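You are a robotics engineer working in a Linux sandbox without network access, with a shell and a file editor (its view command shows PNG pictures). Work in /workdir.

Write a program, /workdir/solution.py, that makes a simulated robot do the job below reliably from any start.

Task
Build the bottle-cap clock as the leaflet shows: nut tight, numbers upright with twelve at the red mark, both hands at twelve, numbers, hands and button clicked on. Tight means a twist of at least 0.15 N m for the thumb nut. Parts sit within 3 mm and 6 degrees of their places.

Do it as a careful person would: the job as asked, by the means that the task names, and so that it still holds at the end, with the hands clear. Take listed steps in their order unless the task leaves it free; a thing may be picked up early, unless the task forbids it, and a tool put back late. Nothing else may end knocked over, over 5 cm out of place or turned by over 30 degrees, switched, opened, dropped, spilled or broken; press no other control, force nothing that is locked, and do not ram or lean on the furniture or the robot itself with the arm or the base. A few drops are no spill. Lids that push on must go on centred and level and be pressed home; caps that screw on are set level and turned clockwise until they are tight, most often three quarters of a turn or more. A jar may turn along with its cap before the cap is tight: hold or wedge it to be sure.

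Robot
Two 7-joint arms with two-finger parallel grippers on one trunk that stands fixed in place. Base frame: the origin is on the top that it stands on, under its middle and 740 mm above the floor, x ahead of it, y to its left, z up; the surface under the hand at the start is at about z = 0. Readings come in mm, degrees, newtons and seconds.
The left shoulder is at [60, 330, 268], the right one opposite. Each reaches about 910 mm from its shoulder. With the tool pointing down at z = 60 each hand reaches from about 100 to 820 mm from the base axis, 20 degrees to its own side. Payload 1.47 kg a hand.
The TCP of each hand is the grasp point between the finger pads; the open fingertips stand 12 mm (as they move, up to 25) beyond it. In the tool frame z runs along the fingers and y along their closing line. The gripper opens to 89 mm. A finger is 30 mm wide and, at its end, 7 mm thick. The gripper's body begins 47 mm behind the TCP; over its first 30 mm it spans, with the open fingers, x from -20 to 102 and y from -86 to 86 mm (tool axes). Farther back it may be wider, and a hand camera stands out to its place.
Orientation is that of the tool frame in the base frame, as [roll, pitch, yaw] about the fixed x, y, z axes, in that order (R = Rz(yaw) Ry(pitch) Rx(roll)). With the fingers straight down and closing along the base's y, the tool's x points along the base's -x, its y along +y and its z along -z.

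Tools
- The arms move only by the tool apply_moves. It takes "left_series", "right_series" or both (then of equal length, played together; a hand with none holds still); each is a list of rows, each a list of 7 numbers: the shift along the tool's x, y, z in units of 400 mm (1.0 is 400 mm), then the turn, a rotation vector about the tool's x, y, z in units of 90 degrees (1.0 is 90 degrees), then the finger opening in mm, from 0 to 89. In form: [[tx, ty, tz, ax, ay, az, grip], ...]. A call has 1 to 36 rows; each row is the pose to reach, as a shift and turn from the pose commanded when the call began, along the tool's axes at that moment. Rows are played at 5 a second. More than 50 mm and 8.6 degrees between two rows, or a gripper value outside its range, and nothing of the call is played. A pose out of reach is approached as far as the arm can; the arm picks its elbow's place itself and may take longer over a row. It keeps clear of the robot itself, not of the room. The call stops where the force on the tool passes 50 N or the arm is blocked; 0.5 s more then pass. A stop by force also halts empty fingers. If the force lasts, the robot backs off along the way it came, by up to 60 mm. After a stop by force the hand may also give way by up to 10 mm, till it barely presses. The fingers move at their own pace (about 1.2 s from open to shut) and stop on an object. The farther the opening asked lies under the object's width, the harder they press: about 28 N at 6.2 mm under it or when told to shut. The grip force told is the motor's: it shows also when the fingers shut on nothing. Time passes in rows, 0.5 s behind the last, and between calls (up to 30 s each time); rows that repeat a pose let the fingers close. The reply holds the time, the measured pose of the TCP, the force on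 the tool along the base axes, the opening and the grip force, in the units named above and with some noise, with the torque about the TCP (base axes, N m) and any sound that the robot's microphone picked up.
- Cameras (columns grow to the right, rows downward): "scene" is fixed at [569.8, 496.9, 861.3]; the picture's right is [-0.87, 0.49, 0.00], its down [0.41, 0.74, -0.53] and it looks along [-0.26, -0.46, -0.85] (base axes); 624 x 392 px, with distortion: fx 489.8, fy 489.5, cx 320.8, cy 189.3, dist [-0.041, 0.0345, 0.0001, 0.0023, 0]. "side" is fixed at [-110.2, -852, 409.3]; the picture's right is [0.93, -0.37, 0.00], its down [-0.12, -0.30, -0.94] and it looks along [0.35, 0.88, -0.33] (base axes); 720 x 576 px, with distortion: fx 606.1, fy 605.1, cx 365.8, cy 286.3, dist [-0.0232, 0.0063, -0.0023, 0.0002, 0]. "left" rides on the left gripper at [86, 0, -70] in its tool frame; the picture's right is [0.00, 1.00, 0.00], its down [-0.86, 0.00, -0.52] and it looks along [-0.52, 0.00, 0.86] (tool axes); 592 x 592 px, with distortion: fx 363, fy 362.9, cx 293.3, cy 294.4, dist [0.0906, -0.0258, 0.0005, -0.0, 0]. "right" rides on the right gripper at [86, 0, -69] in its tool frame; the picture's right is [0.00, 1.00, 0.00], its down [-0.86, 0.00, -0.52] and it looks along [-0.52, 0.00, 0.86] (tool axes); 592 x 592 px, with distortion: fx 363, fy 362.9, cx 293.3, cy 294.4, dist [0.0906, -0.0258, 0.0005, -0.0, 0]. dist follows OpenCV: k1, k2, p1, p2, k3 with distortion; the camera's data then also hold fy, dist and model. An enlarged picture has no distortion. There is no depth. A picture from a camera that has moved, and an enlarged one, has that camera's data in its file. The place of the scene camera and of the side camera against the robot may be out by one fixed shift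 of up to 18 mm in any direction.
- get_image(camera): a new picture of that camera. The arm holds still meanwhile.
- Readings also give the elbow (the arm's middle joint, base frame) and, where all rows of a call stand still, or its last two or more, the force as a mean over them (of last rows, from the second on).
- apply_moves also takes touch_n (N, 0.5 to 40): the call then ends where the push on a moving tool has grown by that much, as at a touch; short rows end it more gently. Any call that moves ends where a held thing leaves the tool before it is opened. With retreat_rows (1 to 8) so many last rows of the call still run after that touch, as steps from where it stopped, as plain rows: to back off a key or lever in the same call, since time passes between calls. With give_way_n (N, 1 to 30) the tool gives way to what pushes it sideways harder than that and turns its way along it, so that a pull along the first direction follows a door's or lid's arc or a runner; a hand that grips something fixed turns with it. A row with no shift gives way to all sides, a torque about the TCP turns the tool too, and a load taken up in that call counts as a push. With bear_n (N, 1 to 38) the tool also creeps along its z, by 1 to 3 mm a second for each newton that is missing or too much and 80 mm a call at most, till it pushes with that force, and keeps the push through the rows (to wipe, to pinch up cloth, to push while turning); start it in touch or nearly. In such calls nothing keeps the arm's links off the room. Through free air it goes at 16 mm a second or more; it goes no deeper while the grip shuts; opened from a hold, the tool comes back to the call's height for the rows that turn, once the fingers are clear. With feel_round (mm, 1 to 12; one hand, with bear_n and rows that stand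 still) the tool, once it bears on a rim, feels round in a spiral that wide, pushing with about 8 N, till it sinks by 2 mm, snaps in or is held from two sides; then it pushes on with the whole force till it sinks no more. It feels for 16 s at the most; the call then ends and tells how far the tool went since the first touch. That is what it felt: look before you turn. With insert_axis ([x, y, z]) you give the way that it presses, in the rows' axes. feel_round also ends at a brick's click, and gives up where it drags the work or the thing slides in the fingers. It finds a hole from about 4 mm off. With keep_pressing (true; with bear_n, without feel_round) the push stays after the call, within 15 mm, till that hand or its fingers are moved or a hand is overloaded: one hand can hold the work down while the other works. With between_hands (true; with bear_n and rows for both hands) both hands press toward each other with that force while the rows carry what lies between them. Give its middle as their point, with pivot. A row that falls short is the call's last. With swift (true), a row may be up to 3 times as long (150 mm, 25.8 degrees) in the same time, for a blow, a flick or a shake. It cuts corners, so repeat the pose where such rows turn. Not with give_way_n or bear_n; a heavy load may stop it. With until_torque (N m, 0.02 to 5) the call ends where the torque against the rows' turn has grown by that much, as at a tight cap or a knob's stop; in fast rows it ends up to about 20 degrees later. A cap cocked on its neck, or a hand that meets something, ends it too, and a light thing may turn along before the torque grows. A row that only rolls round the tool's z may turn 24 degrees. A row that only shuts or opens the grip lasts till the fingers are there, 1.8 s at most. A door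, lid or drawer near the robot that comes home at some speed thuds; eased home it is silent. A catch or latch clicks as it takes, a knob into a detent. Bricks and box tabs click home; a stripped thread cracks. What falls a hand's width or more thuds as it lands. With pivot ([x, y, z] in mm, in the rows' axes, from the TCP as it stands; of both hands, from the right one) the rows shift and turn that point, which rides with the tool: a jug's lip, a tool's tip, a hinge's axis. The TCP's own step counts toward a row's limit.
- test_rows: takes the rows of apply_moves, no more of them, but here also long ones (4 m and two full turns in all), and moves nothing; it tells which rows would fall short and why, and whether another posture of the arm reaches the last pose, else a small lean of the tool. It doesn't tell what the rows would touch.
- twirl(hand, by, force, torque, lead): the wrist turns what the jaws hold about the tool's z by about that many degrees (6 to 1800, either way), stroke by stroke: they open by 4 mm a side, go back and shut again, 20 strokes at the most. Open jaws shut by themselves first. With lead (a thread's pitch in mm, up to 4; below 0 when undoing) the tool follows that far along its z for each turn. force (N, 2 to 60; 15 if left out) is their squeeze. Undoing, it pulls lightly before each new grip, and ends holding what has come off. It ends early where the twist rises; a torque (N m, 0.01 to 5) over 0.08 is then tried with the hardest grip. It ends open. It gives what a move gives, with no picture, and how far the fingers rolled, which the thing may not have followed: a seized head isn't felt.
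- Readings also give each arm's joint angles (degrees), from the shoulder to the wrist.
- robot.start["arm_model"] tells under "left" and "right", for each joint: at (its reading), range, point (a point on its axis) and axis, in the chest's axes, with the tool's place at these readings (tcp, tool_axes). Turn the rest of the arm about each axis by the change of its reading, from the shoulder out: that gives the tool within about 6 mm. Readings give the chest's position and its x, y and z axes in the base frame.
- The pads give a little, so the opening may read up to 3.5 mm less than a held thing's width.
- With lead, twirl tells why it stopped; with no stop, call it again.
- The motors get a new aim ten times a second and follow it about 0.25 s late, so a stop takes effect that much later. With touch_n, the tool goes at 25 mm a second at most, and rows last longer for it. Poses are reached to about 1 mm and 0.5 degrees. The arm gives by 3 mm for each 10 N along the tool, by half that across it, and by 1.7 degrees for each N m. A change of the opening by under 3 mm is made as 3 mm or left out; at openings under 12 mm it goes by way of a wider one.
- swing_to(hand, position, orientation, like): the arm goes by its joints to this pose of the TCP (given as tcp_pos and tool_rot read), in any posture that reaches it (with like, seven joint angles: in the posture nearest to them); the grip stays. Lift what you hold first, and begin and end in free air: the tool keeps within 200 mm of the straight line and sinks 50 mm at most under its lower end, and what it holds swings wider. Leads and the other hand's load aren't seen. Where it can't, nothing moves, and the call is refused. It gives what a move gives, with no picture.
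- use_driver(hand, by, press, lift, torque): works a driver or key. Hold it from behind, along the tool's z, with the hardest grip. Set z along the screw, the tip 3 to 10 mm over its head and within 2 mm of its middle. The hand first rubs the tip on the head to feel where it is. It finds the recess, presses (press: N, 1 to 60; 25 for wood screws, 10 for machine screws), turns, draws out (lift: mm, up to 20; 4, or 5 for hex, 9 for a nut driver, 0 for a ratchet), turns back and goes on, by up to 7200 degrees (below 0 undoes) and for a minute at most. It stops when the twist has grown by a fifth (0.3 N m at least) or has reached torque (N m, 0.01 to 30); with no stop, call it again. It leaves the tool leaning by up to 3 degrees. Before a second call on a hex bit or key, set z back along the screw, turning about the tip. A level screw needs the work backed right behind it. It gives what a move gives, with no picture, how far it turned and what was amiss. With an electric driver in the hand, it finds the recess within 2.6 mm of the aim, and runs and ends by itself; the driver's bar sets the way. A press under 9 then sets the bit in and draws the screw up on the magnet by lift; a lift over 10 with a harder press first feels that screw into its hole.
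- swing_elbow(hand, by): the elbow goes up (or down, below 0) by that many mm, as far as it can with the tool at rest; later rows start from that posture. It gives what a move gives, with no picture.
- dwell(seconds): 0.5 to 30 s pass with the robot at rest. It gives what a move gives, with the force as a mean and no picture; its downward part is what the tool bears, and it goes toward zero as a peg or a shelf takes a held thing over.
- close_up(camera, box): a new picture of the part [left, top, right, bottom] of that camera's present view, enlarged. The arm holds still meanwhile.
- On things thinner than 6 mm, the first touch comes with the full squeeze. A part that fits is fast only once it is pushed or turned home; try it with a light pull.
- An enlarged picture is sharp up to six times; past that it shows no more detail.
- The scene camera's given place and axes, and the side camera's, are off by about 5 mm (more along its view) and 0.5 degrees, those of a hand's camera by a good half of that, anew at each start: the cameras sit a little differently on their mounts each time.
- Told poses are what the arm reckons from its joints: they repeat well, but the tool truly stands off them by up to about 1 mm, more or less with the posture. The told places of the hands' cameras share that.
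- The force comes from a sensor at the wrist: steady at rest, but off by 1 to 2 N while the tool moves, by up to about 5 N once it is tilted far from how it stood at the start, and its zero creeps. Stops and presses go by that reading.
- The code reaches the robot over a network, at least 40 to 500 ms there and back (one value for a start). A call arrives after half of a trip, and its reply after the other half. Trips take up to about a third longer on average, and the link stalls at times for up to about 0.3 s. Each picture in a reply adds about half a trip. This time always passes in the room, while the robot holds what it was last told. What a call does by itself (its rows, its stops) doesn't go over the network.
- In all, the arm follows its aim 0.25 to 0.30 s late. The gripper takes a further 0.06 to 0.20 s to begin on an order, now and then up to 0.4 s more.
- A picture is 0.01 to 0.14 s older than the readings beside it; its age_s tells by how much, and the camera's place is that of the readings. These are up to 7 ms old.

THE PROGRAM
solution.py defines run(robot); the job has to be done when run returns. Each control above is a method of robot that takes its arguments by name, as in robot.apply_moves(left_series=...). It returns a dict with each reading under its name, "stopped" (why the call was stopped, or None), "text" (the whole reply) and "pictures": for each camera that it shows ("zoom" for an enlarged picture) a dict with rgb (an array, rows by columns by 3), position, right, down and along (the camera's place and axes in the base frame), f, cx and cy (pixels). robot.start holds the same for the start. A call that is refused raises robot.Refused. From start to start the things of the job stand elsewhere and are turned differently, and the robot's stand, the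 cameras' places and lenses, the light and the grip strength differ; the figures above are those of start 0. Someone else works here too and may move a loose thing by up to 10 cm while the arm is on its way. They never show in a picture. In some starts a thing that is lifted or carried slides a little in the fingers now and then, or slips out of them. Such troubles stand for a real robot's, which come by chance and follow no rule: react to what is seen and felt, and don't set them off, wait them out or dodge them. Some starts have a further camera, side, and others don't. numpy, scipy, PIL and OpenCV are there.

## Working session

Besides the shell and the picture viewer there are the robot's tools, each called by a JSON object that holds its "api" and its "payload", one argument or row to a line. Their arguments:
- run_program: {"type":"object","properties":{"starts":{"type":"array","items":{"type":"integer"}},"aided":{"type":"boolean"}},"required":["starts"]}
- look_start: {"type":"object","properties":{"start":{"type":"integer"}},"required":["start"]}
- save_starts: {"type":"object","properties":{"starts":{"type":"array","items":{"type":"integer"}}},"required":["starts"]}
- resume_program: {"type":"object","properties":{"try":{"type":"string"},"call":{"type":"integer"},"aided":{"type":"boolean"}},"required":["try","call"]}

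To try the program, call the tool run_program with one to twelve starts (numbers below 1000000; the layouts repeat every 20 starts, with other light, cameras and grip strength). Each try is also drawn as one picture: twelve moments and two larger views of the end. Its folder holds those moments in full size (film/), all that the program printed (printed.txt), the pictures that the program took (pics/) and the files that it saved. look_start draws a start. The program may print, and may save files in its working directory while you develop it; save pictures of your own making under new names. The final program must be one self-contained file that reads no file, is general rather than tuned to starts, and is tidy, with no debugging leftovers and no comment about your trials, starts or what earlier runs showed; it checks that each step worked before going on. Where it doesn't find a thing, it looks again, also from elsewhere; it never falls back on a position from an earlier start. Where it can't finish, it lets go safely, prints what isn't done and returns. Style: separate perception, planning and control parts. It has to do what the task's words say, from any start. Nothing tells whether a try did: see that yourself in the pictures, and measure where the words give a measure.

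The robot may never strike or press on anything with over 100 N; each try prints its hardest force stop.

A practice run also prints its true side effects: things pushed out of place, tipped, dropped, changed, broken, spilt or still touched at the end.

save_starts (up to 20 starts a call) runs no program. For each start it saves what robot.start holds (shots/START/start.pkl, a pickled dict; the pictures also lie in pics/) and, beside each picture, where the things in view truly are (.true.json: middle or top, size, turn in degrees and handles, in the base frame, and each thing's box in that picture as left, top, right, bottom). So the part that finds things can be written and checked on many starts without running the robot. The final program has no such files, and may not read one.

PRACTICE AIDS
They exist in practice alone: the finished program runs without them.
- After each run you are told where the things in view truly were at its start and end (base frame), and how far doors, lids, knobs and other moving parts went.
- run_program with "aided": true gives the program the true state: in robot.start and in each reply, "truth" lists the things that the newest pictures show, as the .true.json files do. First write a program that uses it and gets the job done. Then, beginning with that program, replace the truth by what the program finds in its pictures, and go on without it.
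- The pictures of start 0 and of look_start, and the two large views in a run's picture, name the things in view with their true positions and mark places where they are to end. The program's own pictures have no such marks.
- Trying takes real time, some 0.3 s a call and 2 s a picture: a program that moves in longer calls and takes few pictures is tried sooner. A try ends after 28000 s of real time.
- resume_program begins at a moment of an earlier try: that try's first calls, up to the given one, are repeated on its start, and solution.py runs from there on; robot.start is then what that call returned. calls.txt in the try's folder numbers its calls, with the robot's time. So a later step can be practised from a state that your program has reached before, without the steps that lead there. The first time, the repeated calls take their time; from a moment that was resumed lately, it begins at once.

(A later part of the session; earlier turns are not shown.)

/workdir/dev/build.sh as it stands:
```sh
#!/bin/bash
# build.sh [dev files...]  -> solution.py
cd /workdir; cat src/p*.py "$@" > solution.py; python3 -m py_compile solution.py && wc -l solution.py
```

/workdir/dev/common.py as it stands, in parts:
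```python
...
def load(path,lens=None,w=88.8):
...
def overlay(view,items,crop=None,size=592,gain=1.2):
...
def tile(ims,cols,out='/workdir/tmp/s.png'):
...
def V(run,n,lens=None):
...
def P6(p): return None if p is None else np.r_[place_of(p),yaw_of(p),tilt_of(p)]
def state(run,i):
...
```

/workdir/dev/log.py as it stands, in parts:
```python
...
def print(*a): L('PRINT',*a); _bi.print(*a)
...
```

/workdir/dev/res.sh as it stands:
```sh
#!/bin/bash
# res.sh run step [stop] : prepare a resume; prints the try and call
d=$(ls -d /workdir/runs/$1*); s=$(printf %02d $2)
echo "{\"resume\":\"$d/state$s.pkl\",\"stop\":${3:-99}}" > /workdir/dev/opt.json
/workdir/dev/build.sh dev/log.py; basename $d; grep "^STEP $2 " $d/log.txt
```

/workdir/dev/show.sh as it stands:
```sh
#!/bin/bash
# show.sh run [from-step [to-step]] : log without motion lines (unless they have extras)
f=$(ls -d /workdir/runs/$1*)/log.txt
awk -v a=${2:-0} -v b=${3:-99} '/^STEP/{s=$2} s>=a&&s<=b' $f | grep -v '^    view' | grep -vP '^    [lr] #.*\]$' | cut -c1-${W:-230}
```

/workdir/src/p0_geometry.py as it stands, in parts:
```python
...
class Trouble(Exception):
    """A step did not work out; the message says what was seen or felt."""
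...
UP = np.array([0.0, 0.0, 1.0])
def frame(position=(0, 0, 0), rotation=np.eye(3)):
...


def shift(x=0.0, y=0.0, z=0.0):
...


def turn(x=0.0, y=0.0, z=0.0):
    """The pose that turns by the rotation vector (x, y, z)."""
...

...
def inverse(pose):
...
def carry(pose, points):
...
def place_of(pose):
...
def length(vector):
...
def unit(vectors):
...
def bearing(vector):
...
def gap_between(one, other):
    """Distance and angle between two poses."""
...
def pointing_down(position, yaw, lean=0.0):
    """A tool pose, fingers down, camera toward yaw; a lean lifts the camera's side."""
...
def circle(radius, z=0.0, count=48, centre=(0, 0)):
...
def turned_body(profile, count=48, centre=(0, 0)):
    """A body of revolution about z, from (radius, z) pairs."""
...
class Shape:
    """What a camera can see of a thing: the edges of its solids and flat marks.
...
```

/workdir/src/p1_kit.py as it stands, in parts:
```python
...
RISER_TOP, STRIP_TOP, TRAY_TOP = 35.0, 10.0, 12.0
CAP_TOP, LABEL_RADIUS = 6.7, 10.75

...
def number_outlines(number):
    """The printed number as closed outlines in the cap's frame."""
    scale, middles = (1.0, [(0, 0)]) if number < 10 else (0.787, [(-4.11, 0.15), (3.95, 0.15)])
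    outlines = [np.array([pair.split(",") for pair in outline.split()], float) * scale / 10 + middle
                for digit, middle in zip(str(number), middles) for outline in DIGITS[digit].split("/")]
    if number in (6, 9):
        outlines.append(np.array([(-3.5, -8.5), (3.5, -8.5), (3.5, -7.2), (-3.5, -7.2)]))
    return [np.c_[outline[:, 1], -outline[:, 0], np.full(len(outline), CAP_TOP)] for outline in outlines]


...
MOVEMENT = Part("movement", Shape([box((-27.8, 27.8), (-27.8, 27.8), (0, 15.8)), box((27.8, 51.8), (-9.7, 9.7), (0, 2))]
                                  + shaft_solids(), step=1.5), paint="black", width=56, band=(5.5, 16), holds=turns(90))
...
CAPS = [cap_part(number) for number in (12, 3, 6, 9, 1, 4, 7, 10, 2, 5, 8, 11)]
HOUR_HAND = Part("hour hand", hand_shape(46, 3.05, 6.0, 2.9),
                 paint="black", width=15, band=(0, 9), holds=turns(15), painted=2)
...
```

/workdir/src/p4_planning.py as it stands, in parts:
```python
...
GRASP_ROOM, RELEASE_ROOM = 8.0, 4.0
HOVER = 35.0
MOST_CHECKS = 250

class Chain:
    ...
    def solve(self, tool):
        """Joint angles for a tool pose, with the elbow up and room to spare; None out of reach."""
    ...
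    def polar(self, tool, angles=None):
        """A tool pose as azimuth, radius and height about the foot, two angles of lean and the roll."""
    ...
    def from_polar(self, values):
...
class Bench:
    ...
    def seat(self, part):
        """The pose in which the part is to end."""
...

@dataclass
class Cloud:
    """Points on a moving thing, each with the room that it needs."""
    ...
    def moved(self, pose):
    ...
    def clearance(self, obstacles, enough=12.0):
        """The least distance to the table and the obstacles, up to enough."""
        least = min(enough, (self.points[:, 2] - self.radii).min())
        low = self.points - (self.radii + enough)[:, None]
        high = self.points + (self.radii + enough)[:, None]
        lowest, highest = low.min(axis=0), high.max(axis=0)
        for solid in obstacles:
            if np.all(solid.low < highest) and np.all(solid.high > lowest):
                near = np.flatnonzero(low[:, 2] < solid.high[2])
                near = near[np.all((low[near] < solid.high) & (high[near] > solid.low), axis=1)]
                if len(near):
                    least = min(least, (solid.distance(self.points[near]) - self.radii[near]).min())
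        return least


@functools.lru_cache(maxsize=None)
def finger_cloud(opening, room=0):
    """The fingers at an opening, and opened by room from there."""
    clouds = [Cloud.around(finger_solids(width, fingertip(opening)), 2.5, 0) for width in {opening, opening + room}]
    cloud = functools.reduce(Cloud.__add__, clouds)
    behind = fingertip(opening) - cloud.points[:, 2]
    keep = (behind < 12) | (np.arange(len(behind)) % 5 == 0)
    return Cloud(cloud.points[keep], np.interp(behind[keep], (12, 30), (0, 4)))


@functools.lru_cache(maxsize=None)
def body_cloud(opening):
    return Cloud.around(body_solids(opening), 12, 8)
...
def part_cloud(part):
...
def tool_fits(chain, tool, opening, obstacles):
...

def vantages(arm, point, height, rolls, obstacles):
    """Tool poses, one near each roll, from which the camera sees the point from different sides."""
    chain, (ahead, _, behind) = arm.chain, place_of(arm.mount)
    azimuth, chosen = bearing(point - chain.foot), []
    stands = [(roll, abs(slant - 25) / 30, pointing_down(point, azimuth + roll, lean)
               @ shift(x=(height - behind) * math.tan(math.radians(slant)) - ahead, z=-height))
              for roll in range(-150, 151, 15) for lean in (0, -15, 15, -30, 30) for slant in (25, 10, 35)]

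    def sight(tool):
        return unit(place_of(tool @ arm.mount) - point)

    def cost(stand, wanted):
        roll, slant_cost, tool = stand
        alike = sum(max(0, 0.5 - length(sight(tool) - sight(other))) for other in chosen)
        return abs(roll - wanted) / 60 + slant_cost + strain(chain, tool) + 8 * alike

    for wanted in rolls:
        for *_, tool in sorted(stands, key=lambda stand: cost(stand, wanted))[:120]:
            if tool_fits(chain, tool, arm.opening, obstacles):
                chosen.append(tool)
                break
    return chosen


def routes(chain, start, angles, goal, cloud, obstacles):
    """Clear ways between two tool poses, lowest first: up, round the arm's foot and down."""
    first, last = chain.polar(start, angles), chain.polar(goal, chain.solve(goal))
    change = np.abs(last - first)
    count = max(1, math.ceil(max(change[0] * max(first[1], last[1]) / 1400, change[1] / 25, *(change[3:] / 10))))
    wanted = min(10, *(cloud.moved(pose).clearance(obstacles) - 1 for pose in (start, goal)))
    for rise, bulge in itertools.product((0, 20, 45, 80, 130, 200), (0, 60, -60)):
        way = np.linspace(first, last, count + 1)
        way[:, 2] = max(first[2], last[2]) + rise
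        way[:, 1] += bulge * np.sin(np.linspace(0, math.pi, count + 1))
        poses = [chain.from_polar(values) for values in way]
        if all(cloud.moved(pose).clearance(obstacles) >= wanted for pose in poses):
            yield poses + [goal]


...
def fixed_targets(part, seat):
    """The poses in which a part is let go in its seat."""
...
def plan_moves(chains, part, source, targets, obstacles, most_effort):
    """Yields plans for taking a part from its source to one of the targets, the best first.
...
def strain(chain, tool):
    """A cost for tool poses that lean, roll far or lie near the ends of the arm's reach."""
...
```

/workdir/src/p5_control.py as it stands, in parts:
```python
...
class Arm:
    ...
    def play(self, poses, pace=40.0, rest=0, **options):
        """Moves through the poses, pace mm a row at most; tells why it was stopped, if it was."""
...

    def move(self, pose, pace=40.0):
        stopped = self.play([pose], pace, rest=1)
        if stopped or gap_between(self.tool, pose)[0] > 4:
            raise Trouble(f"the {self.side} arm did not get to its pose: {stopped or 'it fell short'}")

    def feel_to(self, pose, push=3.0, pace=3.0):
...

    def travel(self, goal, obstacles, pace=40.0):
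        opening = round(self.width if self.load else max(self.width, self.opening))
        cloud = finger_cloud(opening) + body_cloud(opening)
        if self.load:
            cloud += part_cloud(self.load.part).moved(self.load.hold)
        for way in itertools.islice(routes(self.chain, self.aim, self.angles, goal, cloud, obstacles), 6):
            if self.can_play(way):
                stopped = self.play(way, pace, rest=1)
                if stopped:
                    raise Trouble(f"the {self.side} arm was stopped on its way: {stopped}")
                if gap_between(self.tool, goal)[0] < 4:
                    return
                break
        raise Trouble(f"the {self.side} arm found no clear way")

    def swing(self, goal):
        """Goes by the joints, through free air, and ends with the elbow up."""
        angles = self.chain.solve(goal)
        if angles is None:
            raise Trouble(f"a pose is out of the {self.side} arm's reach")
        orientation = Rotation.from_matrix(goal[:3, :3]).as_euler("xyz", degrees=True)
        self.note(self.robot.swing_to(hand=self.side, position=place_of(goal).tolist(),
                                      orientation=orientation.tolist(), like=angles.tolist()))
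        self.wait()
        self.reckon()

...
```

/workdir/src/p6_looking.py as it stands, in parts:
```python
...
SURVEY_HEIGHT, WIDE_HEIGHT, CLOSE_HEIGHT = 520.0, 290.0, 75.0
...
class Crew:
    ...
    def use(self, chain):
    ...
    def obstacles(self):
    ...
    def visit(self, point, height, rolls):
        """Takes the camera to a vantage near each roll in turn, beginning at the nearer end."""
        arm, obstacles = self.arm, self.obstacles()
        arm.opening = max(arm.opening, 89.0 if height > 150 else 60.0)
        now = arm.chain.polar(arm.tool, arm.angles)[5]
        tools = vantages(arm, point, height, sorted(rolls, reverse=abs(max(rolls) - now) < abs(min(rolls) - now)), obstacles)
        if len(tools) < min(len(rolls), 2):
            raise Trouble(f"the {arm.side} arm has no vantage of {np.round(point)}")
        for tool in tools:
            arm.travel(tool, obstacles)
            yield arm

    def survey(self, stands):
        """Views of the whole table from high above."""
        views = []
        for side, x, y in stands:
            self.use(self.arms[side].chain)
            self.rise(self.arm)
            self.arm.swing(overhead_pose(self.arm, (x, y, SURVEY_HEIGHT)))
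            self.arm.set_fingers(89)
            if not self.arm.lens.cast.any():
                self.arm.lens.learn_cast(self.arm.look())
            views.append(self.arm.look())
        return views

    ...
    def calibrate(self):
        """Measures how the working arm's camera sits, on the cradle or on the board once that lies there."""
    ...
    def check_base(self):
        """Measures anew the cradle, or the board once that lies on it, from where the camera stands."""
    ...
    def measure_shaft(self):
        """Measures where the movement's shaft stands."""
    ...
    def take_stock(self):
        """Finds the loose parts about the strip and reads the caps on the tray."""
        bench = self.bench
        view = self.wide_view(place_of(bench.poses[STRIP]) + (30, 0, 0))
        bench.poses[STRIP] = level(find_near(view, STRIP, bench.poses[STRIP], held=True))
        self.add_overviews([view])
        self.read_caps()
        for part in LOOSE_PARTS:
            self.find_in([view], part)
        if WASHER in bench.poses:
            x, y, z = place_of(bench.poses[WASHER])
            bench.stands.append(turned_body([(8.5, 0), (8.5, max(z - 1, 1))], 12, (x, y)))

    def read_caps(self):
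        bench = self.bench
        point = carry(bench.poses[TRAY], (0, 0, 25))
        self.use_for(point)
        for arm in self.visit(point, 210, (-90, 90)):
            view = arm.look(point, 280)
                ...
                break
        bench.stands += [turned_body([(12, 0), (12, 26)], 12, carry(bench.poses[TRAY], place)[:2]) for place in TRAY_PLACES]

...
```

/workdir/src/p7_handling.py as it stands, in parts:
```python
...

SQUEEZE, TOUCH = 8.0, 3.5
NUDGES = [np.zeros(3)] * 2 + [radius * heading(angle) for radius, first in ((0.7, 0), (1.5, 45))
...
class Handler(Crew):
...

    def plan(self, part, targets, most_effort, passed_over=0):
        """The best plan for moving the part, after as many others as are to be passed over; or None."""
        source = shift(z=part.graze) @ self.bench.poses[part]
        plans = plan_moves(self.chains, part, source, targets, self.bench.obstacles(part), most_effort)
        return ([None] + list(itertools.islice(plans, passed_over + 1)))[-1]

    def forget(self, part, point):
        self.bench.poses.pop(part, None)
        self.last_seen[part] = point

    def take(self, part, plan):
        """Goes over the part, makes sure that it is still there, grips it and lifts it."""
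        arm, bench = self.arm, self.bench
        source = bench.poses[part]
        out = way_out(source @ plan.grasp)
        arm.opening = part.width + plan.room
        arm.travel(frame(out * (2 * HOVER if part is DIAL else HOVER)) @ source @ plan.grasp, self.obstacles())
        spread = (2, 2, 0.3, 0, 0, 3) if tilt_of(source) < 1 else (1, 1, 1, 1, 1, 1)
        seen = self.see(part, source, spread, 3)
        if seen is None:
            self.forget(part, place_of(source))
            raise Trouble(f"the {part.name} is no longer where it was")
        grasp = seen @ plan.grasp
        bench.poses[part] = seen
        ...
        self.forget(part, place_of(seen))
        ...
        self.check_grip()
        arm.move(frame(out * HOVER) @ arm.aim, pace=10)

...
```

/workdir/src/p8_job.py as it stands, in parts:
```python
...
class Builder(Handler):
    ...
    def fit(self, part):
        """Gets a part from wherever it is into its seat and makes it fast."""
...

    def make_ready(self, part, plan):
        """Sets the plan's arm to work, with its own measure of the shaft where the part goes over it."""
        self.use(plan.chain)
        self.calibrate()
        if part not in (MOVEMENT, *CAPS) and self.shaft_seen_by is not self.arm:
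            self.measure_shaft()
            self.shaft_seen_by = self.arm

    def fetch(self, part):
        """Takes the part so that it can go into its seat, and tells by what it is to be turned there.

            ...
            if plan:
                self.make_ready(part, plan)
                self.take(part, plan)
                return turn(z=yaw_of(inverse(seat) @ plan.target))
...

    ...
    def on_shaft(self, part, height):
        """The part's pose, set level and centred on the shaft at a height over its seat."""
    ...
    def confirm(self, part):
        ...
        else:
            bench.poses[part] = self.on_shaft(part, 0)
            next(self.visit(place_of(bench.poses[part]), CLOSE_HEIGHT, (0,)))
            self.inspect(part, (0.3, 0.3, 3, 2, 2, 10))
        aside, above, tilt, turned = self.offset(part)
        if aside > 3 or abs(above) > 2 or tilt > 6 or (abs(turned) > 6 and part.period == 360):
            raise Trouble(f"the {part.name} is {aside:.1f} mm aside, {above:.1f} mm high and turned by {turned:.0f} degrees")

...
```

View /workdir/runs/020_start5/film.png

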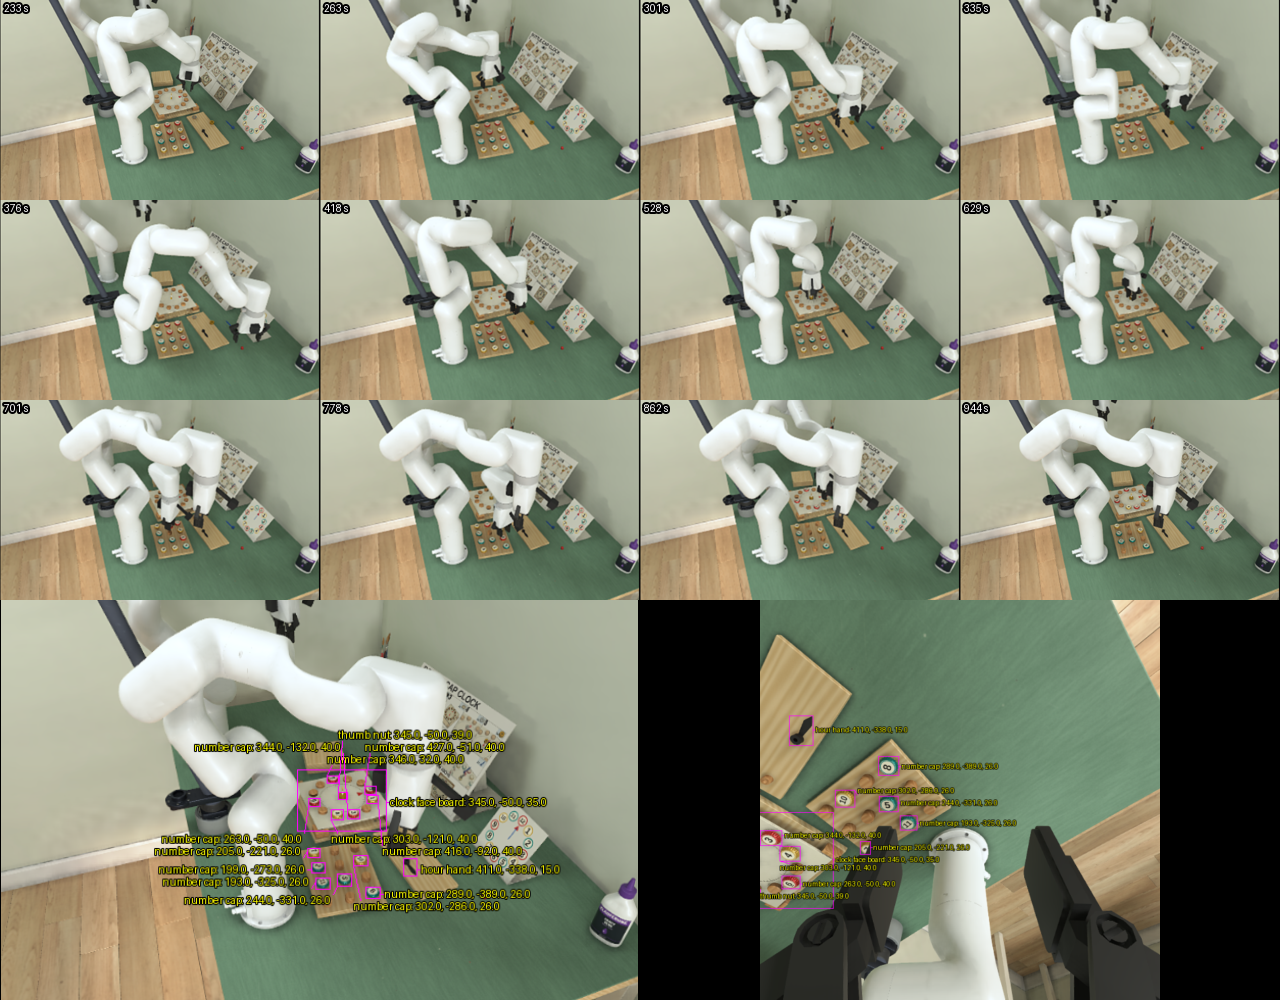

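```bash
cd /workdir && python3 - <<'EOF'
p='/workdir/src/p4_planning.py'; s=open(p).read()
a=s.index('def vantages('); b=s.index('def routes(')
s=s[:a]+'''def vantages(arm, point, height, wanted_roll, visited, obstacles):
    """Yields tool poses near a roll, each unlike the others, that show the point from a side not yet visited."""
    chain, (ahead, _, behind) = arm.chain, place_of(arm.mount)
    azimuth, stands, offered = bearing(point - chain.foot), [], []

    def sight(tool):
        return unit(place_of(tool @ arm.mount) - point)

    for roll, lean, slant in itertools.product(range(-150, 151, 15), (0, -15, 15, -30, 30), (25, 10, 35)):
        tool = (pointing_down(point, azimuth + roll, lean)
                @ shift(x=(height - behind) * math.tan(math.radians(slant)) - ahead, z=-height))
        alike = sum(max(0, 0.5 - length(sight(tool) - sight(other))) for other in visited)
        stands.append((abs(roll - wanted_roll) / 60 + abs(slant - 25) / 30 + strain(chain, tool) + 8 * alike, tool))
    for _, tool in sorted(stands, key=lambda stand: stand[0])[:200]:
        if all(wrists_apart(tool, other) for other in offered) and tool_fits(chain, tool, arm.opening, obstacles):
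            offered.append(tool)
            yield tool


def wrists_apart(tool, other):
    return length(carry(tool, (0, 0, -250)) - carry(other, (0, 0, -250))) > 35


'''+s[b:]
open(p,'w').write(s)

p='/workdir/src/p5_control.py'; s=open(p).read()
a=s.index('    def travel('); b=s.index('    def swing(')
s=s[:a]+'''    def way_to(self, goal, obstacles=()):
        """A clear way to the goal that the arm can follow, or None."""
        opening = round(self.width if self.load else max(self.width, self.opening))
        cloud = finger_cloud(opening) + body_cloud(opening)
        if self.load:
            cloud += part_cloud(self.load.part).moved(self.load.hold)
        ways = routes(self.chain, self.aim, self.angles, goal, cloud, obstacles)
        return next(filter(self.can_play, itertools.islice(ways, 5)), None)

    def follow(self, way):
        stopped = self.play(way, rest=1)
        if stopped or gap_between(self.tool, way[-1])[0] > 4:
            raise Trouble(f"the {self.side} arm did not get to its goal: {stopped or 'it fell short'}")

    def travel(self, goal, obstacles):
        way = self.way_to(goal, obstacles)
        if way is None:
            raise Trouble(f"the {self.side} arm found no clear way")
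        self.follow(way)

'''+s[b:]
s=s.replace('''    def move(self, pose, pace=40.0):
        stopped = self.play([pose], pace, rest=1)
        if stopped or gap_between(self.tool, pose)[0] > 4:
            raise Trouble(f"the {self.side} arm did not get to its pose: {stopped or 'it fell short'}")
''','''    def move(self, pose, pace=40.0):
        self.follow([pose], pace)
''').replace('''    def follow(self, way):
        stopped = self.play(way, rest=1)''','''    def follow(self, way, pace=40.0):
        stopped = self.play(way, pace, rest=1)''')
open(p,'w').write(s)

p='/workdir/src/p6_looking.py'; s=open(p).read()
a=s.index('        tools = vantages('); b=s.index('    def survey(')
s=s[:a]+'''        visited = []
        for roll in sorted(rolls, reverse=abs(max(rolls) - now) < abs(min(rolls) - now)):
            tools = itertools.islice(vantages(arm, point, height, roll, visited, obstacles), 5)
            way = next(filter(None, (arm.way_to(tool, obstacles) for tool in tools)), None)
            if way:
                arm.follow(way)
                visited.append(way[-1])
                yield arm
        if len(visited) < min(len(rolls), 2):
            raise Trouble(f"the {arm.side} arm has no vantage of {np.round(point)}")

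'''+s[b:]
open(p,'w').write(s)

p='/workdir/src/p7_handling.py'; s=open(p).read()
a=s.index('    def plan('); b=s.index('    def forget(')
s=s[:a]+'''    def plan(self, part, targets, most_effort, passed_over=0):
        """The best plan that an arm can follow, after as many as are to be passed over; or None.

        The plan's arm is set to work.
        """
        source = shift(z=part.graze) @ self.bench.poses[part]
        refused, chosen = [], []
        for plan in plan_moves(self.chains, part, source, targets, self.bench.obstacles(part), most_effort):
            ends = source @ plan.grasp, plan.target @ plan.grasp
            if all(chain is not plan.chain or wrists_apart(end, tool) for chain, tool in refused for end in ends):
                self.use(plan.chain)
                out_of_reach = [(plan.chain, end) for end in ends if self.arm.way_to(shift(z=HOVER) @ end) is None]
                refused += out_of_reach
                chosen += [] if out_of_reach else [plan]
                if len(chosen) > passed_over or len(refused) > 10:
                    break
        if not chosen:
            return None
        self.use(chosen[-1].chain)
        self.calibrate()
        return chosen[-1]

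'''+s[b:]
open(p,'w').write(s)

p='/workdir/src/p8_job.py'; s=open(p).read()
a=s.index('    def make_ready('); b=s.index('    def fetch(')
s=s[:a]+s[b:]
s=s.replace('''                self.make_ready(part, plan)
''','''                if part not in (MOVEMENT, *CAPS) and self.shaft_seen_by is not self.arm:
                    self.measure_shaft()
                    self.shaft_seen_by = self.arm
''')
s=s.replace('''            self.use(plan.chain)
            self.calibrate()
            self.take(part, plan)''','''            self.take(part, plan)''')
s=s.replace('''            bench.poses[part] = self.on_shaft(part, 0)
            next(self.visit(place_of(bench.poses[part]), CLOSE_HEIGHT, (0,)))
''','''            next(self.visit(place_of(bench.poses[part]), CLOSE_HEIGHT, (0,)))
            self.check_base()
            bench.poses[part] = self.on_shaft(part, 0)
''')
open(p,'w').write(s)
EOF
cat > tmp/a.py <<'EOF'
exec(open('/workdir/dev/common.py').read())
import re
log=open('/workdir/runs/020_start5/log.txt').read()
caps={c.number:c for c in CAPS}
for m in re.finditer(r'refine cap (\d+) v \[(\d+)\] (\[.*?\])',log):
    c=caps[int(m[1])]; v=V('020',int(m[2])); x,y,z,yaw,t=eval(m[3]); g=shift(x,y,z)@turn(z=yaw)
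    p=fit([v],c.label,g,(9,9,9,3,3,3),(.5,.4,.3,.3))
    ring=Shape([],[(circle(LABEL_RADIUS,CAP_TOP),UP)]); q=fit([v],ring,p,(9,9,9,.3,.3,0),(.5,.4,.3,.3))
    print(m[1],m[2],P6(p),round(q[2,3],2),round(length(place_of(v.pose)-place_of(p))))
EOF
python3 tmp/a.py; dev/res.sh 020 12
```

```text
12 44 [ 250.85 -279.66   24.09   11.27    0.19] 23.95 151
12 45 [428.27 -50.69  49.88  -0.04   0.26] 49.77 124
12 47 [427.47 -51.36  38.08  -0.69   0.14] 37.95 151
3 48 [ 308.55 -234.51   23.91  -22.03    0.19] 23.92 148
3 49 [ 344.81 -131.73   49.92   -0.71    0.81] 49.9 121
3 51 [ 345.21 -132.43   38.01   -1.26    0.18] 38.01 151
6 52 [ 295.84 -337.5    23.53  -13.16    0.27] 23.57 152
6 53 [264.35 -49.25  50.08  -0.72   1.05] 50.09 124
6 55 [263.3  -49.54  37.65  -0.85   0.26] 37.66 139
9 56 [ 257.34 -227.96   23.51  -17.04    0.17] 23.54 154
9 57 [346.61  32.07  49.38  -0.32   3.7 ] 49.39 128
9 59 [346.68  31.71  37.75  -1.62   0.18] 37.76 143
1 60 [ 237.96 -382.81   23.7     1.02    0.16] 23.76 158
1 61 [415.54 -91.    51.35  -0.4    0.36] 51.38 129
1 63 [416.33 -92.16  37.91  -0.43   0.18] 37.95 144
4 64 [ 187.02 -375.63   23.58   22.95    0.06] 23.55 149
4 65 [ 304.03 -120.52   50.22   -0.43    0.32] 50.18 126
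4 67 [ 304.36 -120.78   37.67   -0.41    0.04] 37.63 138
2363 solution.py
020_start5
STEP 12 cap 7 after call 370 real 425
```

```bash
cd /workdir && sed -i 's/CAP_TOP, LABEL_RADIUS = 6.7, 10.75/CAP_TOP, LABEL_RADIUS = 6.7, 10.8/; s/scale, middles = (1.0, \[(0, 0)\]) if number < 10 else (0.787, \[(-4.11, 0.15), (3.95, 0.15)\])/scale, middles = (1.004, [(0, 0)]) if number < 10 else (0.79, [(-4.13, 0.15), (3.97, 0.15)])/' src/p1_kit.py && grep -n "scale, middles" src/p1_kit.py && dev/res.sh 020 12; grep -c . runs/020_start5/calls.txt; sed -n '369,371p' runs/020_start5/calls.txt; head -2 runs/020_start5/calls.txt
```

```text
159:    scale, middles = (1.004, [(0, 0)]) if number < 10 else (0.79, [(-4.13, 0.15), (3.97, 0.15)])
2363 solution.py
020_start5
STEP 12 cap 7 after call 370 real 425
430
369 890.5 s apply_moves
370 890.8 s close_up
371 891.7 s test_rows
1 3.9 s swing_to
2 5.3 s dwell
```

{"api": "resume_program", "payload": {
  "try": "020_start5",
  "call": 370
}}

```text
start 5: the program ran to its end; ended at 1265 s after 228 calls; force stops 0; side effects: none; picture: runs/021_start5/film.png
truly, at the start (base frame, mm): clock movement middle [160.0, 28.0, 29.0], turned 6.0 degrees; clock face board middle [370.0, 182.0, 42.0], turned -103.0 degrees; steel washer middle [408.0, -218.0, 21.0], turned -86.0 degrees; number cap middle [205.0, -221.0, 26.0], turned -85.0 degrees; number cap middle [199.0, -273.0, 26.0], turned -122.0 degrees; number cap middle [193.0, -325.0, 26.0], turned -92.0 degrees; number cap middle [186.0, -376.0, 26.0], turned -67.0 degrees; number cap middle [257.0, -228.0, 26.0], turned -107.0 degrees; number cap middle [251.0, -279.0, 26.0], turned -79.0 degrees; number cap middle [244.0, -331.0, 26.0], turned -129.0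 degrees; number cap middle [238.0, -383.0, 26.0], turned -89.0 degrees; number cap middle [309.0, -234.0, 26.0], turned -112.0 degrees; number cap middle [302.0, -286.0, 26.0], turned -73.0 degrees; number cap middle [296.0, -337.0, 26.0], turned -103.0 degrees; number cap middle [289.0, -389.0, 26.0], turned -62.0 degrees; thumb nut middle [477.0, -280.0, 15.0], turned 73.0 degrees
truly, at the end (base frame, mm): clock face board middle [345.0, -50.0, 35.0], turned -90.0 degrees; steel washer middle [346.0, -50.0, 34.0], turned -67.0 degrees; number cap middle [275.0, -9.0, 40.0], turned -91.0 degrees; number cap middle [386.0, -122.0, 40.0], turned -90.0 degrees; number cap middle [417.0, -10.0, 40.0], turned -90.0 degrees; number cap middle [304.0, -121.0, 40.0], turned -90.0 degrees; number cap middle [346.0, 32.0, 40.0], turned -92.0 degrees; number cap middle [427.0, -51.0, 40.0], turned -91.0 degrees; number cap middle [274.0, -91.0, 40.0], turned -90.0 degrees; number cap middle [416.0, -92.0, 41.0], turned -91.0 degrees; number cap middle [345.0, -132.0, 40.0], turned -91.0 degrees; number cap middle [387.0, 20.0, 40.0], turned -91.0 degrees; number cap middle [263.0, -50.0, 40.0], turned -90.0 degrees; number cap middle [305.0, 21.0, 40.0], turned -90.0 degrees; thumb nut middle [345.0, -50.0, 39.0], turned 103.0 degrees; hour hand middle [444.0, -176.0, 2.0], turned 92.0 degrees
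Setback: the right arm did not get to its goal: stopped in row 10 (right hand): the held thing left the tool; the commanded pose is now the measured one.
Setback: no grasp of the hour hand is clear.
Setback: no grasp of the hour hand is clear.
Setback: no grasp of the hour hand is clear.
Setback: no grasp of the hour hand is clear.
Setback: no grasp of the hour hand is clear.
Giving up: a step failed 6 times.
Not fitted: hour hand, minute hand, button.
```

```bash
cd /workdir && W=200 dev/show.sh 021 12 17 | grep  "STEP\|plan\|snap\|press\|offset"; awk '/^STEP 18/{p=1} p' runs/021_start5/log.txt | cut -c1-220 | head -60
```

```text
STEP 12 cap 7 after call 370 real 295
  plan cap 7 L grasp [205.7, -222.9, 48.1, -72.0, 10.0] to [274.8, -9.3, 62.4, -75.5, 10.0] part [274.55, -8.27, 37.25, -0.51, 0.11] room 8.0 hold [-5.39, -0.0, 24.56] cpu 1.75
    l #392 920.5 [275.0, -9.3, 62.3, -75.4, 9.7] w 30.4 F [0.2, 0.3, 0.7] heard: snap
  offset cap 7 [0.23, 0.35, 0.17, -0.25]
STEP 13 cap 10 after call 395 real 316
  plan cap 10 L grasp [305.7, -289.2, 45.6, -42.0, 0.0] to [389.2, 16.3, 60.0, -60.6, 0.2] part [386.82, 20.67, 37.41, -0.58, 0.16] room 8.0 hold [-5.0, -0.0, 22.59] cpu 0.18
    l #411 951.1 [388.8, 16.1, 59.5, -60.9, 0.8] w 31.9 F [0.0, -0.7, -1.9] heard: snap
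  offset cap 10 [0.58, 0.24, 0.08, -0.0]
STEP 14 cap 2 after call 414 real 332
  plan cap 2 L grasp [198.1, -272.6, 47.6, -32.0, 10.0] to [384.3, -121.3, 62.0, -0.7, 9.9] part [385.5, -121.36, 37.35, -0.68, 0.11] room 8.0 hold [5.39, -0.0, 24.06] cpu 2.78
 > press_home cap 2
    l #448 1002.5 [385.8, -121.8, 68.0, -0.1, 0.1] w 0.0 F [0.3, 0.2, 1.3] heard: snap
  offset cap 2 [0.56, 0.15, 0.13, -0.1]
STEP 15 cap 5 after call 452 real 361
  plan cap 5 L grasp [244.0, -331.1, 45.6, -82.0, 0.0] to [273.8, -90.8, 59.6, -45.3, 0.2] part [273.88, -90.84, 37.04, -0.25, 0.15] room 8.0 hold [-0.0, -0.0, 22.59] cpu 0.12
    l #468 1035.7 [273.8, -91.7, 59.5, -45.1, 0.5] w 30.7 F [0.5, 0.3, -1.3] heard: snap
  offset cap 5 [0.18, -0.05, 0.37, 0.19]
STEP 16 cap 8 after call 471 real 377
  plan cap 8 R grasp [293.6, -386.8, 45.6, 28.0, 0.0] to [309.3, 20.6, 60.0, -0.2, 0.2] part [304.4, 20.63, 37.38, -0.2, 0.25] room 8.0 hold [-5.0, -0.0, 22.59] cpu 0.23
    r #491 1078.0 [309.2, 21.2, 59.1, -0.3, 1.1] w 31.9 F [0.1, 0.5, -1.3] heard: snap
  offset cap 8 [0.89, 0.41, 0.28, -0.09]
STEP 17 cap 11 after call 494 real 396
  plan cap 11 R grasp [189.2, -323.8, 49.7, -17.0, 20.0] to [411.7, -8.1, 64.9, -15.1, 19.6] part [415.11, -8.97, 38.21, -0.11, 0.4] room 8.0 hold [12.27, -0.0, 23.95] cpu 3.14
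    r #538 1128.8 [412.7, -8.1, 64.5, -14.9, 19.9] w 30.7 F [-1.9, -0.9, 3.9] heard: snap
  offset cap 11 [0.27, -0.06, 0.17, 0.2]
STEP 18 hour hand after call 541 real 429
  plan hour hand R grasp [409.4, -318.1, 37.0, -86.0, 0.0] to [345.1, -49.1, 73.6, -0.2, 0.3] part [345.24, -49.14, 46.33, -0.17, 0.35] room 8.0 hold [0.0, -0.0, 27.23] cpu 0.38
 > measure_shaft
    r #545 1137.1 [322.6, -49.2, 119.2, -0.8, 0.1] w 59.5 F [0.1, 0.1, 0.2]
    view 25 r #546
    r #548 1143.7 [345.2, -72.2, 119.6, 89.4, 0.3] w 59.5 F [-0.2, 0.3, 0.3]
    view 26 r #549
    view 27 r #550
  agree dial [27] [344.93, -49.92, 28.39, -0.32, 0.25] 0.93
  agree shaft [25, 26] [345.62, -49.44, 12.56, -0.92, 0.83] 0.73
 > take hour hand
    r #552 1152.5 [410.5, -300.6, 119.5, -73.7, 0.2] w 22.9 F [0.2, 0.2, 0.3]
    r #553 1154.5 [409.7, -318.5, 72.3, -85.9, 0.0] w 22.9 F [0.0, 0.0, 0.3]
    view 28 r #554
  refine hour hand v [28] [410.03, -317.56, 10.11, -85.95, 0.0] d [-0.52, 0.65, 0.29, 0.0, 0.0, 0.01] shown 0.98
    r #555 1156.4 [410.1, -317.6, 54.0, -85.9, 0.1] w 22.9 F [0.0, 0.0, 0.1]
    r #556 1158.6 [410.2, -317.6, 37.5, -85.9, 0.0] w 22.9 F [0.0, 0.3, 0.4]
    r #557 1160.4 [410.1, -317.5, 37.6, -85.9, 0.1] w 14.9 F [0.0, -0.1, 0.5]
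    r #558 1162.3 [409.6, -317.7, 72.1, -85.9, 0.1] w 14.9 F [0.2, 0.4, -0.1]
 > insert hour hand
    r #560 1165.5 [392.2, -139.5, 106.6, -30.3, 0.3] w 7.1 F [0.2, 0.1, 0.4] stopped in row 10 (right hand): the held thing left the tool; the commanded pose is now the measured one
PRINT Setback: the right arm did not get to its goal: stopped in row 10 (right hand): the held thing left the tool; the commanded pose is now the measured one.
 > let_go
    r #561 1166.9 [392.2, -139.5, 106.5, -30.3, 0.2] w 7.1 F [0.2, 0.1, 0.1]
    r #562 1168.3 [392.2, -139.5, 106.5, -30.3, 0.2] w 11.2 F [0.1, 0.1, 0.0]
    r #563 1170.3 [392.1, -140.0, 157.0, -30.3, 0.3] w 11.2 F [0.1, 0.3, 0.0]
    r #565 1172.9 [392.0, -139.2, 259.4, -30.3, 0.2] w 11.2 F [0.1, 0.2, 0.0]
    r #566 1175.0 [392.1, -139.5, 279.7, 30.0, 0.0] w 11.2 F [0.1, 0.3, 0.2]
    r #567 1176.3 [392.0, -139.4, 280.0, 29.8, 0.1] w 11.2 F [0.2, 0.1, 0.1]
 > search hour hand [392.13, -139.71, 79.11]
    r #569 1179.1 [463.2, -98.7, 289.9, 29.8, 0.1] w 88.3 F [0.1, 0.1, 0.2]
    view 29 r #570
 > locate hour hand [448.42, -167.41, 34.0]
    r #572 1186.5 [446.3, -162.1, 136.2, -67.2, 0.3] w 88.3 F [0.2, -0.1, 0.0]
    view 30 r #573
    r #575 1193.0 [442.9, -170.0, 135.7, 22.5, 0.2] w 88.3 F [0.2, 0.1, 0.1]
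    view 31 r #576
    r #578 1199.6 [450.3, -173.0, 135.5, 112.8, 0.2] w 88.3 F [0.1, 0.1, 0.4]
    view 32 r #579
  blobs hour hand [30, 31, 32] [426.17, -175.12, 11.38, 1.03, 168.66] cpu 1.64
  plan hour hand NONE cpu 7.27
PRINT Setback: no grasp of the hour hand is clear.
 > let_go
    r #580 1210.7 [450.3, -173.0, 135.5, 112.8, 0.2] w 88.3 F [-0.1, 0.1, 0.2]
    r #582 1213.4 [451.4, -173.2, 260.5, 112.8, 0.3] w 88.3 F [0.0, 0.0, -0.2]
    r #583 1216.3 [431.3, -180.8, 280.0, 21.7, 0.2] w 88.3 F [0.1, 0.1, 0.0]
    r #584 1217.7 [431.4, -180.8, 280.0, 21.8, 0.2] w 88.3 F [0.3, 0.2, 0.0]
  plan hour hand NONE cpu 6.93
PRINT Setback: no grasp of the hour hand is clear.
 > let_go
    r #585 1226.1 [431.4, -180.8, 280.0, 21.8, 0.2] w 88.3 F [0.2, 0.2, 0.1]
    r #586 1227.2 [431.4, -180.8, 280.0, 21.8, 0.2] w 88.3 F [0.1, 0.0, 0.2]
    r #587 1228.6 [431.4, -180.8, 280.0, 21.8, 0.2] w 88.3 F [0.1, 0.1, 0.1]
  plan hour hand NONE cpu 6.92
PRINT Setback: no grasp of the hour hand is clear.
 > let_go
    r #588 1237.0 [431.4, -180.8, 280.0, 21.8, 0.2] w 88.3 F [0.0, 0.3, 0.2]
    r #589 1238.1 [431.4, -180.8, 280.0, 21.8, 0.2] w 88.3 F [0.1, 0.2, 0.3]
    r #590 1239.5 [431.4, -180.8, 280.0, 21.8, 0.2] w 88.3 F [0.0, 0.4, 0.3]
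  plan hour hand NONE cpu 6.87
```

```bash
cd /workdir && python3 - <<'EOF'
exec(open('/workdir/dev/common.py').read())
ims=[overlay(V('021',29),[],size=500)]+[cv2.resize(cv2.imread(f'/workdir/runs/021_start5/o0{n}.jpg'),(500,500)) for n in (30,31,32)]
tile(ims,4)
EOF
```

```text
(no output)
```

View /workdir/tmp/s.png

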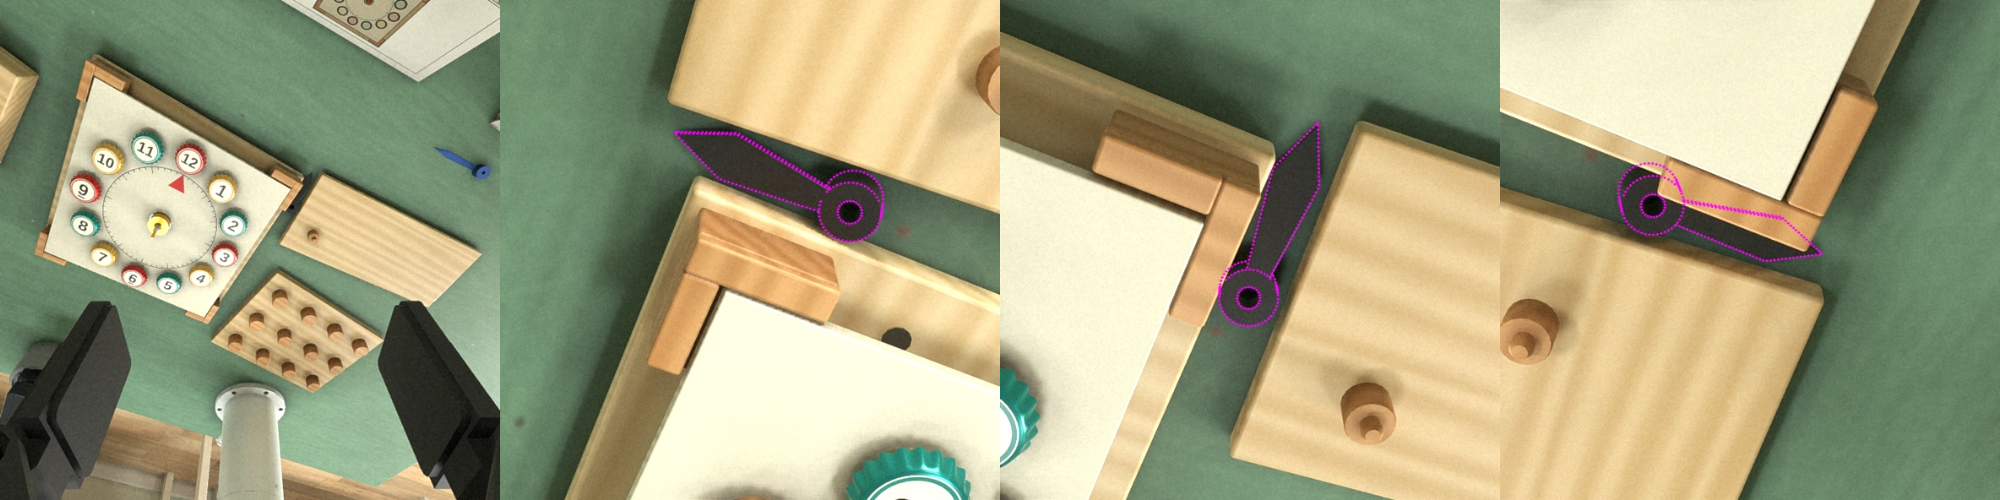

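```bash
cd /workdir && python3 - <<'EOF'
p='/workdir/src/p4_planning.py'; s=open(p).read()
a=s.index('def routes('); b=s.index('@dataclass\nclass Plan')
s=s[:a]+'''def routes(chain, start, angles, goal, cloud, obstacles, low=False):
    """Clear ways between two tool poses, lowest first: up, round the arm's foot and down.

    A low way first follows the tops of what it passes over.
    """
    first, last = chain.polar(start, angles), chain.polar(goal, chain.solve(goal))
    change = np.abs(last - first)
    count = max(1, math.ceil(max(change[0] * max(first[1], last[1]) / 1400, change[1] / 25, *(change[3:] / 8))))
    wanted = min(10, *(cloud.moved(pose).clearance(obstacles) - 1 for pose in (start, goal)))
    for rise, bulge in itertools.product((0, 20, 45, 80, 130, 200), (0, 60, -60)):
        way = np.linspace(first, last, 2 * count + 1)
        way[:, 2] = max(first[2], last[2]) + rise
        way[:, 1] += bulge * np.sin(np.linspace(0, math.pi, len(way)))
        poses = [chain.from_polar(values) for values in way]
        if all(cloud.moved(pose).clearance(obstacles) >= wanted for pose in poses):
            if low:
                dips = np.array([cloud.moved(pose).room_below(obstacles, HEADROOM) for pose in poses])
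                dips = np.minimum(ndimage.minimum_filter1d(dips, 5), way[:, 2] - np.interp(
                    range(len(way)), (0, 2, len(way) - 3, len(way) - 1), (first[2], 0, 0, last[2])))
                yield [shift(z=-dip) @ pose for dip, pose in zip(dips[::2], poses[::2])] + [goal]
                low = False
            yield poses[::2] + [goal]


'''+s[b:]
s=s.replace('''        return least


@functools.lru_cache(maxsize=None)
def finger_cloud''','''        return least

    def room_below(self, obstacles, margin):
        """How far the points can sink and still keep a margin."""
        depth = 0.0
        for _ in range(8):
            step = self.moved(shift(z=-depth)).clearance(obstacles, 40) - margin
            if step < 1:
                break
            depth += step
        return depth


@functools.lru_cache(maxsize=None)
def finger_cloud''')
s=s.replace("HOVER = 35.0\n","HOVER, HEADROOM = 35.0, 7.0\n")
s=s.replace('''                dips = np.minimum(ndimage.minimum_filter1d(dips, 5), way[:, 2] - np.interp(
                    range(len(way)), (0, 2, len(way) - 3, len(way) - 1), (first[2], 0, 0, last[2])))
''','''                dips = ndimage.minimum_filter1d(dips, 5)
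                dips[[0, -1]] = np.minimum(dips[[0, -1]], way[0, 2] - (first[2], last[2]))
''')
open(p,'w').write(s)
p='/workdir/src/p5_control.py'; s=open(p).read()
s=s.replace("ways = routes(self.chain, self.aim, self.angles, goal, cloud, obstacles)","ways = routes(self.chain, self.aim, self.angles, goal, cloud, obstacles, low=bool(self.load))")
open(p,'w').write(s)
p='/workdir/src/p7_handling.py'; s=open(p).read()
s=s.replace("arm.move(frame(out * HOVER) @ arm.aim, pace=10)","arm.move(frame(out * LIFT) @ arm.aim, pace=8)")
s=s.replace("SQUEEZE, TOUCH = 8.0, 3.5","SQUEEZE, LIFT, TOUCH = 8.0, 14.0, 3.5")
open(p,'w').write(s)
p='/workdir/src/p6_looking.py'; s=open(p).read()
s=s.replace('''            bench.stands.append(turned_body([(8.5, 0), (8.5, max(z - 1, 1))], 12, (x, y)))''','''            bench.stands += [turned_body([(radius, 0), (radius, max(z + top, 1))], 12, (x, y))
                             for radius, top in ((8.5, -1), (3.5, 7))]''')
s=s.replace("turned_body([(12, 0), (12, 26)], 12,","turned_body([(12, 0), (12, 28)], 12,")
open(p,'w').write(s)
EOF
dev/res.sh 021 18; cat > tmp/a.py <<'EOF'
exec(open('/workdir/dev/common.py').read())
import time
b=state('021',18); bench=b.bench; a=b.arms['right']; part=HOUR_HAND
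plan=next(plan_moves([a.chain],part,bench.poses[part],fixed_targets(part,bench.seat(part)),bench.obstacles(part),3.5))
start=shift(z=14)@bench.poses[part]@plan.grasp; goal=shift(z=32.5)@plan.target@plan.grasp
cloud=finger_cloud(15)+body_cloud(15)+part_cloud(part).moved(inverse(plan.grasp))
t=time.time(); w=next(routes(a.chain,start,a.chain.solve(start),goal,cloud,bench.obstacles(part),True)); print(time.time()-t)
for p in w: print(P6(p@inverse(plan.grasp)),round(cloud.moved(p).clearance(bench.obstacles(part)),1))
EOF
python3 tmp/a.py
```

```text
2383 solution.py
021_start5
STEP 18 hour hand after call 541 real 429
0.19672727584838867
[ 409.41 -318.13   23.82  -85.96    0.  ] 12.0
[ 412.04 -297.81   17.01  -79.36    0.03] 7.0
[ 413.47 -277.16   17.01  -72.76    0.05] 7.0
[ 413.69 -256.24   26.74  -66.16    0.08] 12.0
[ 412.66 -235.12   26.74  -59.57    0.11] 7.0
[ 410.35 -213.89   27.34  -52.97    0.13] 7.6
[ 406.77 -192.61   39.24  -46.37    0.16] 12.0
[ 401.88 -171.36   50.13  -39.77    0.19] 12.0
[ 395.69 -150.23   52.1   -33.17    0.21] 9.0
[ 388.19 -129.3    52.1   -26.57    0.24] 7.0
[ 379.39 -108.64   52.06  -19.97    0.27] 7.1
[369.28 -88.34  75.32 -13.37   0.29] 12.0
[357.89 -68.48  77.26  -6.77   0.32] 9.0
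[345.24 -49.14  78.83  -0.17   0.35] 8.6
[345.24 -49.14  78.83  -0.17   0.35] 8.6
```

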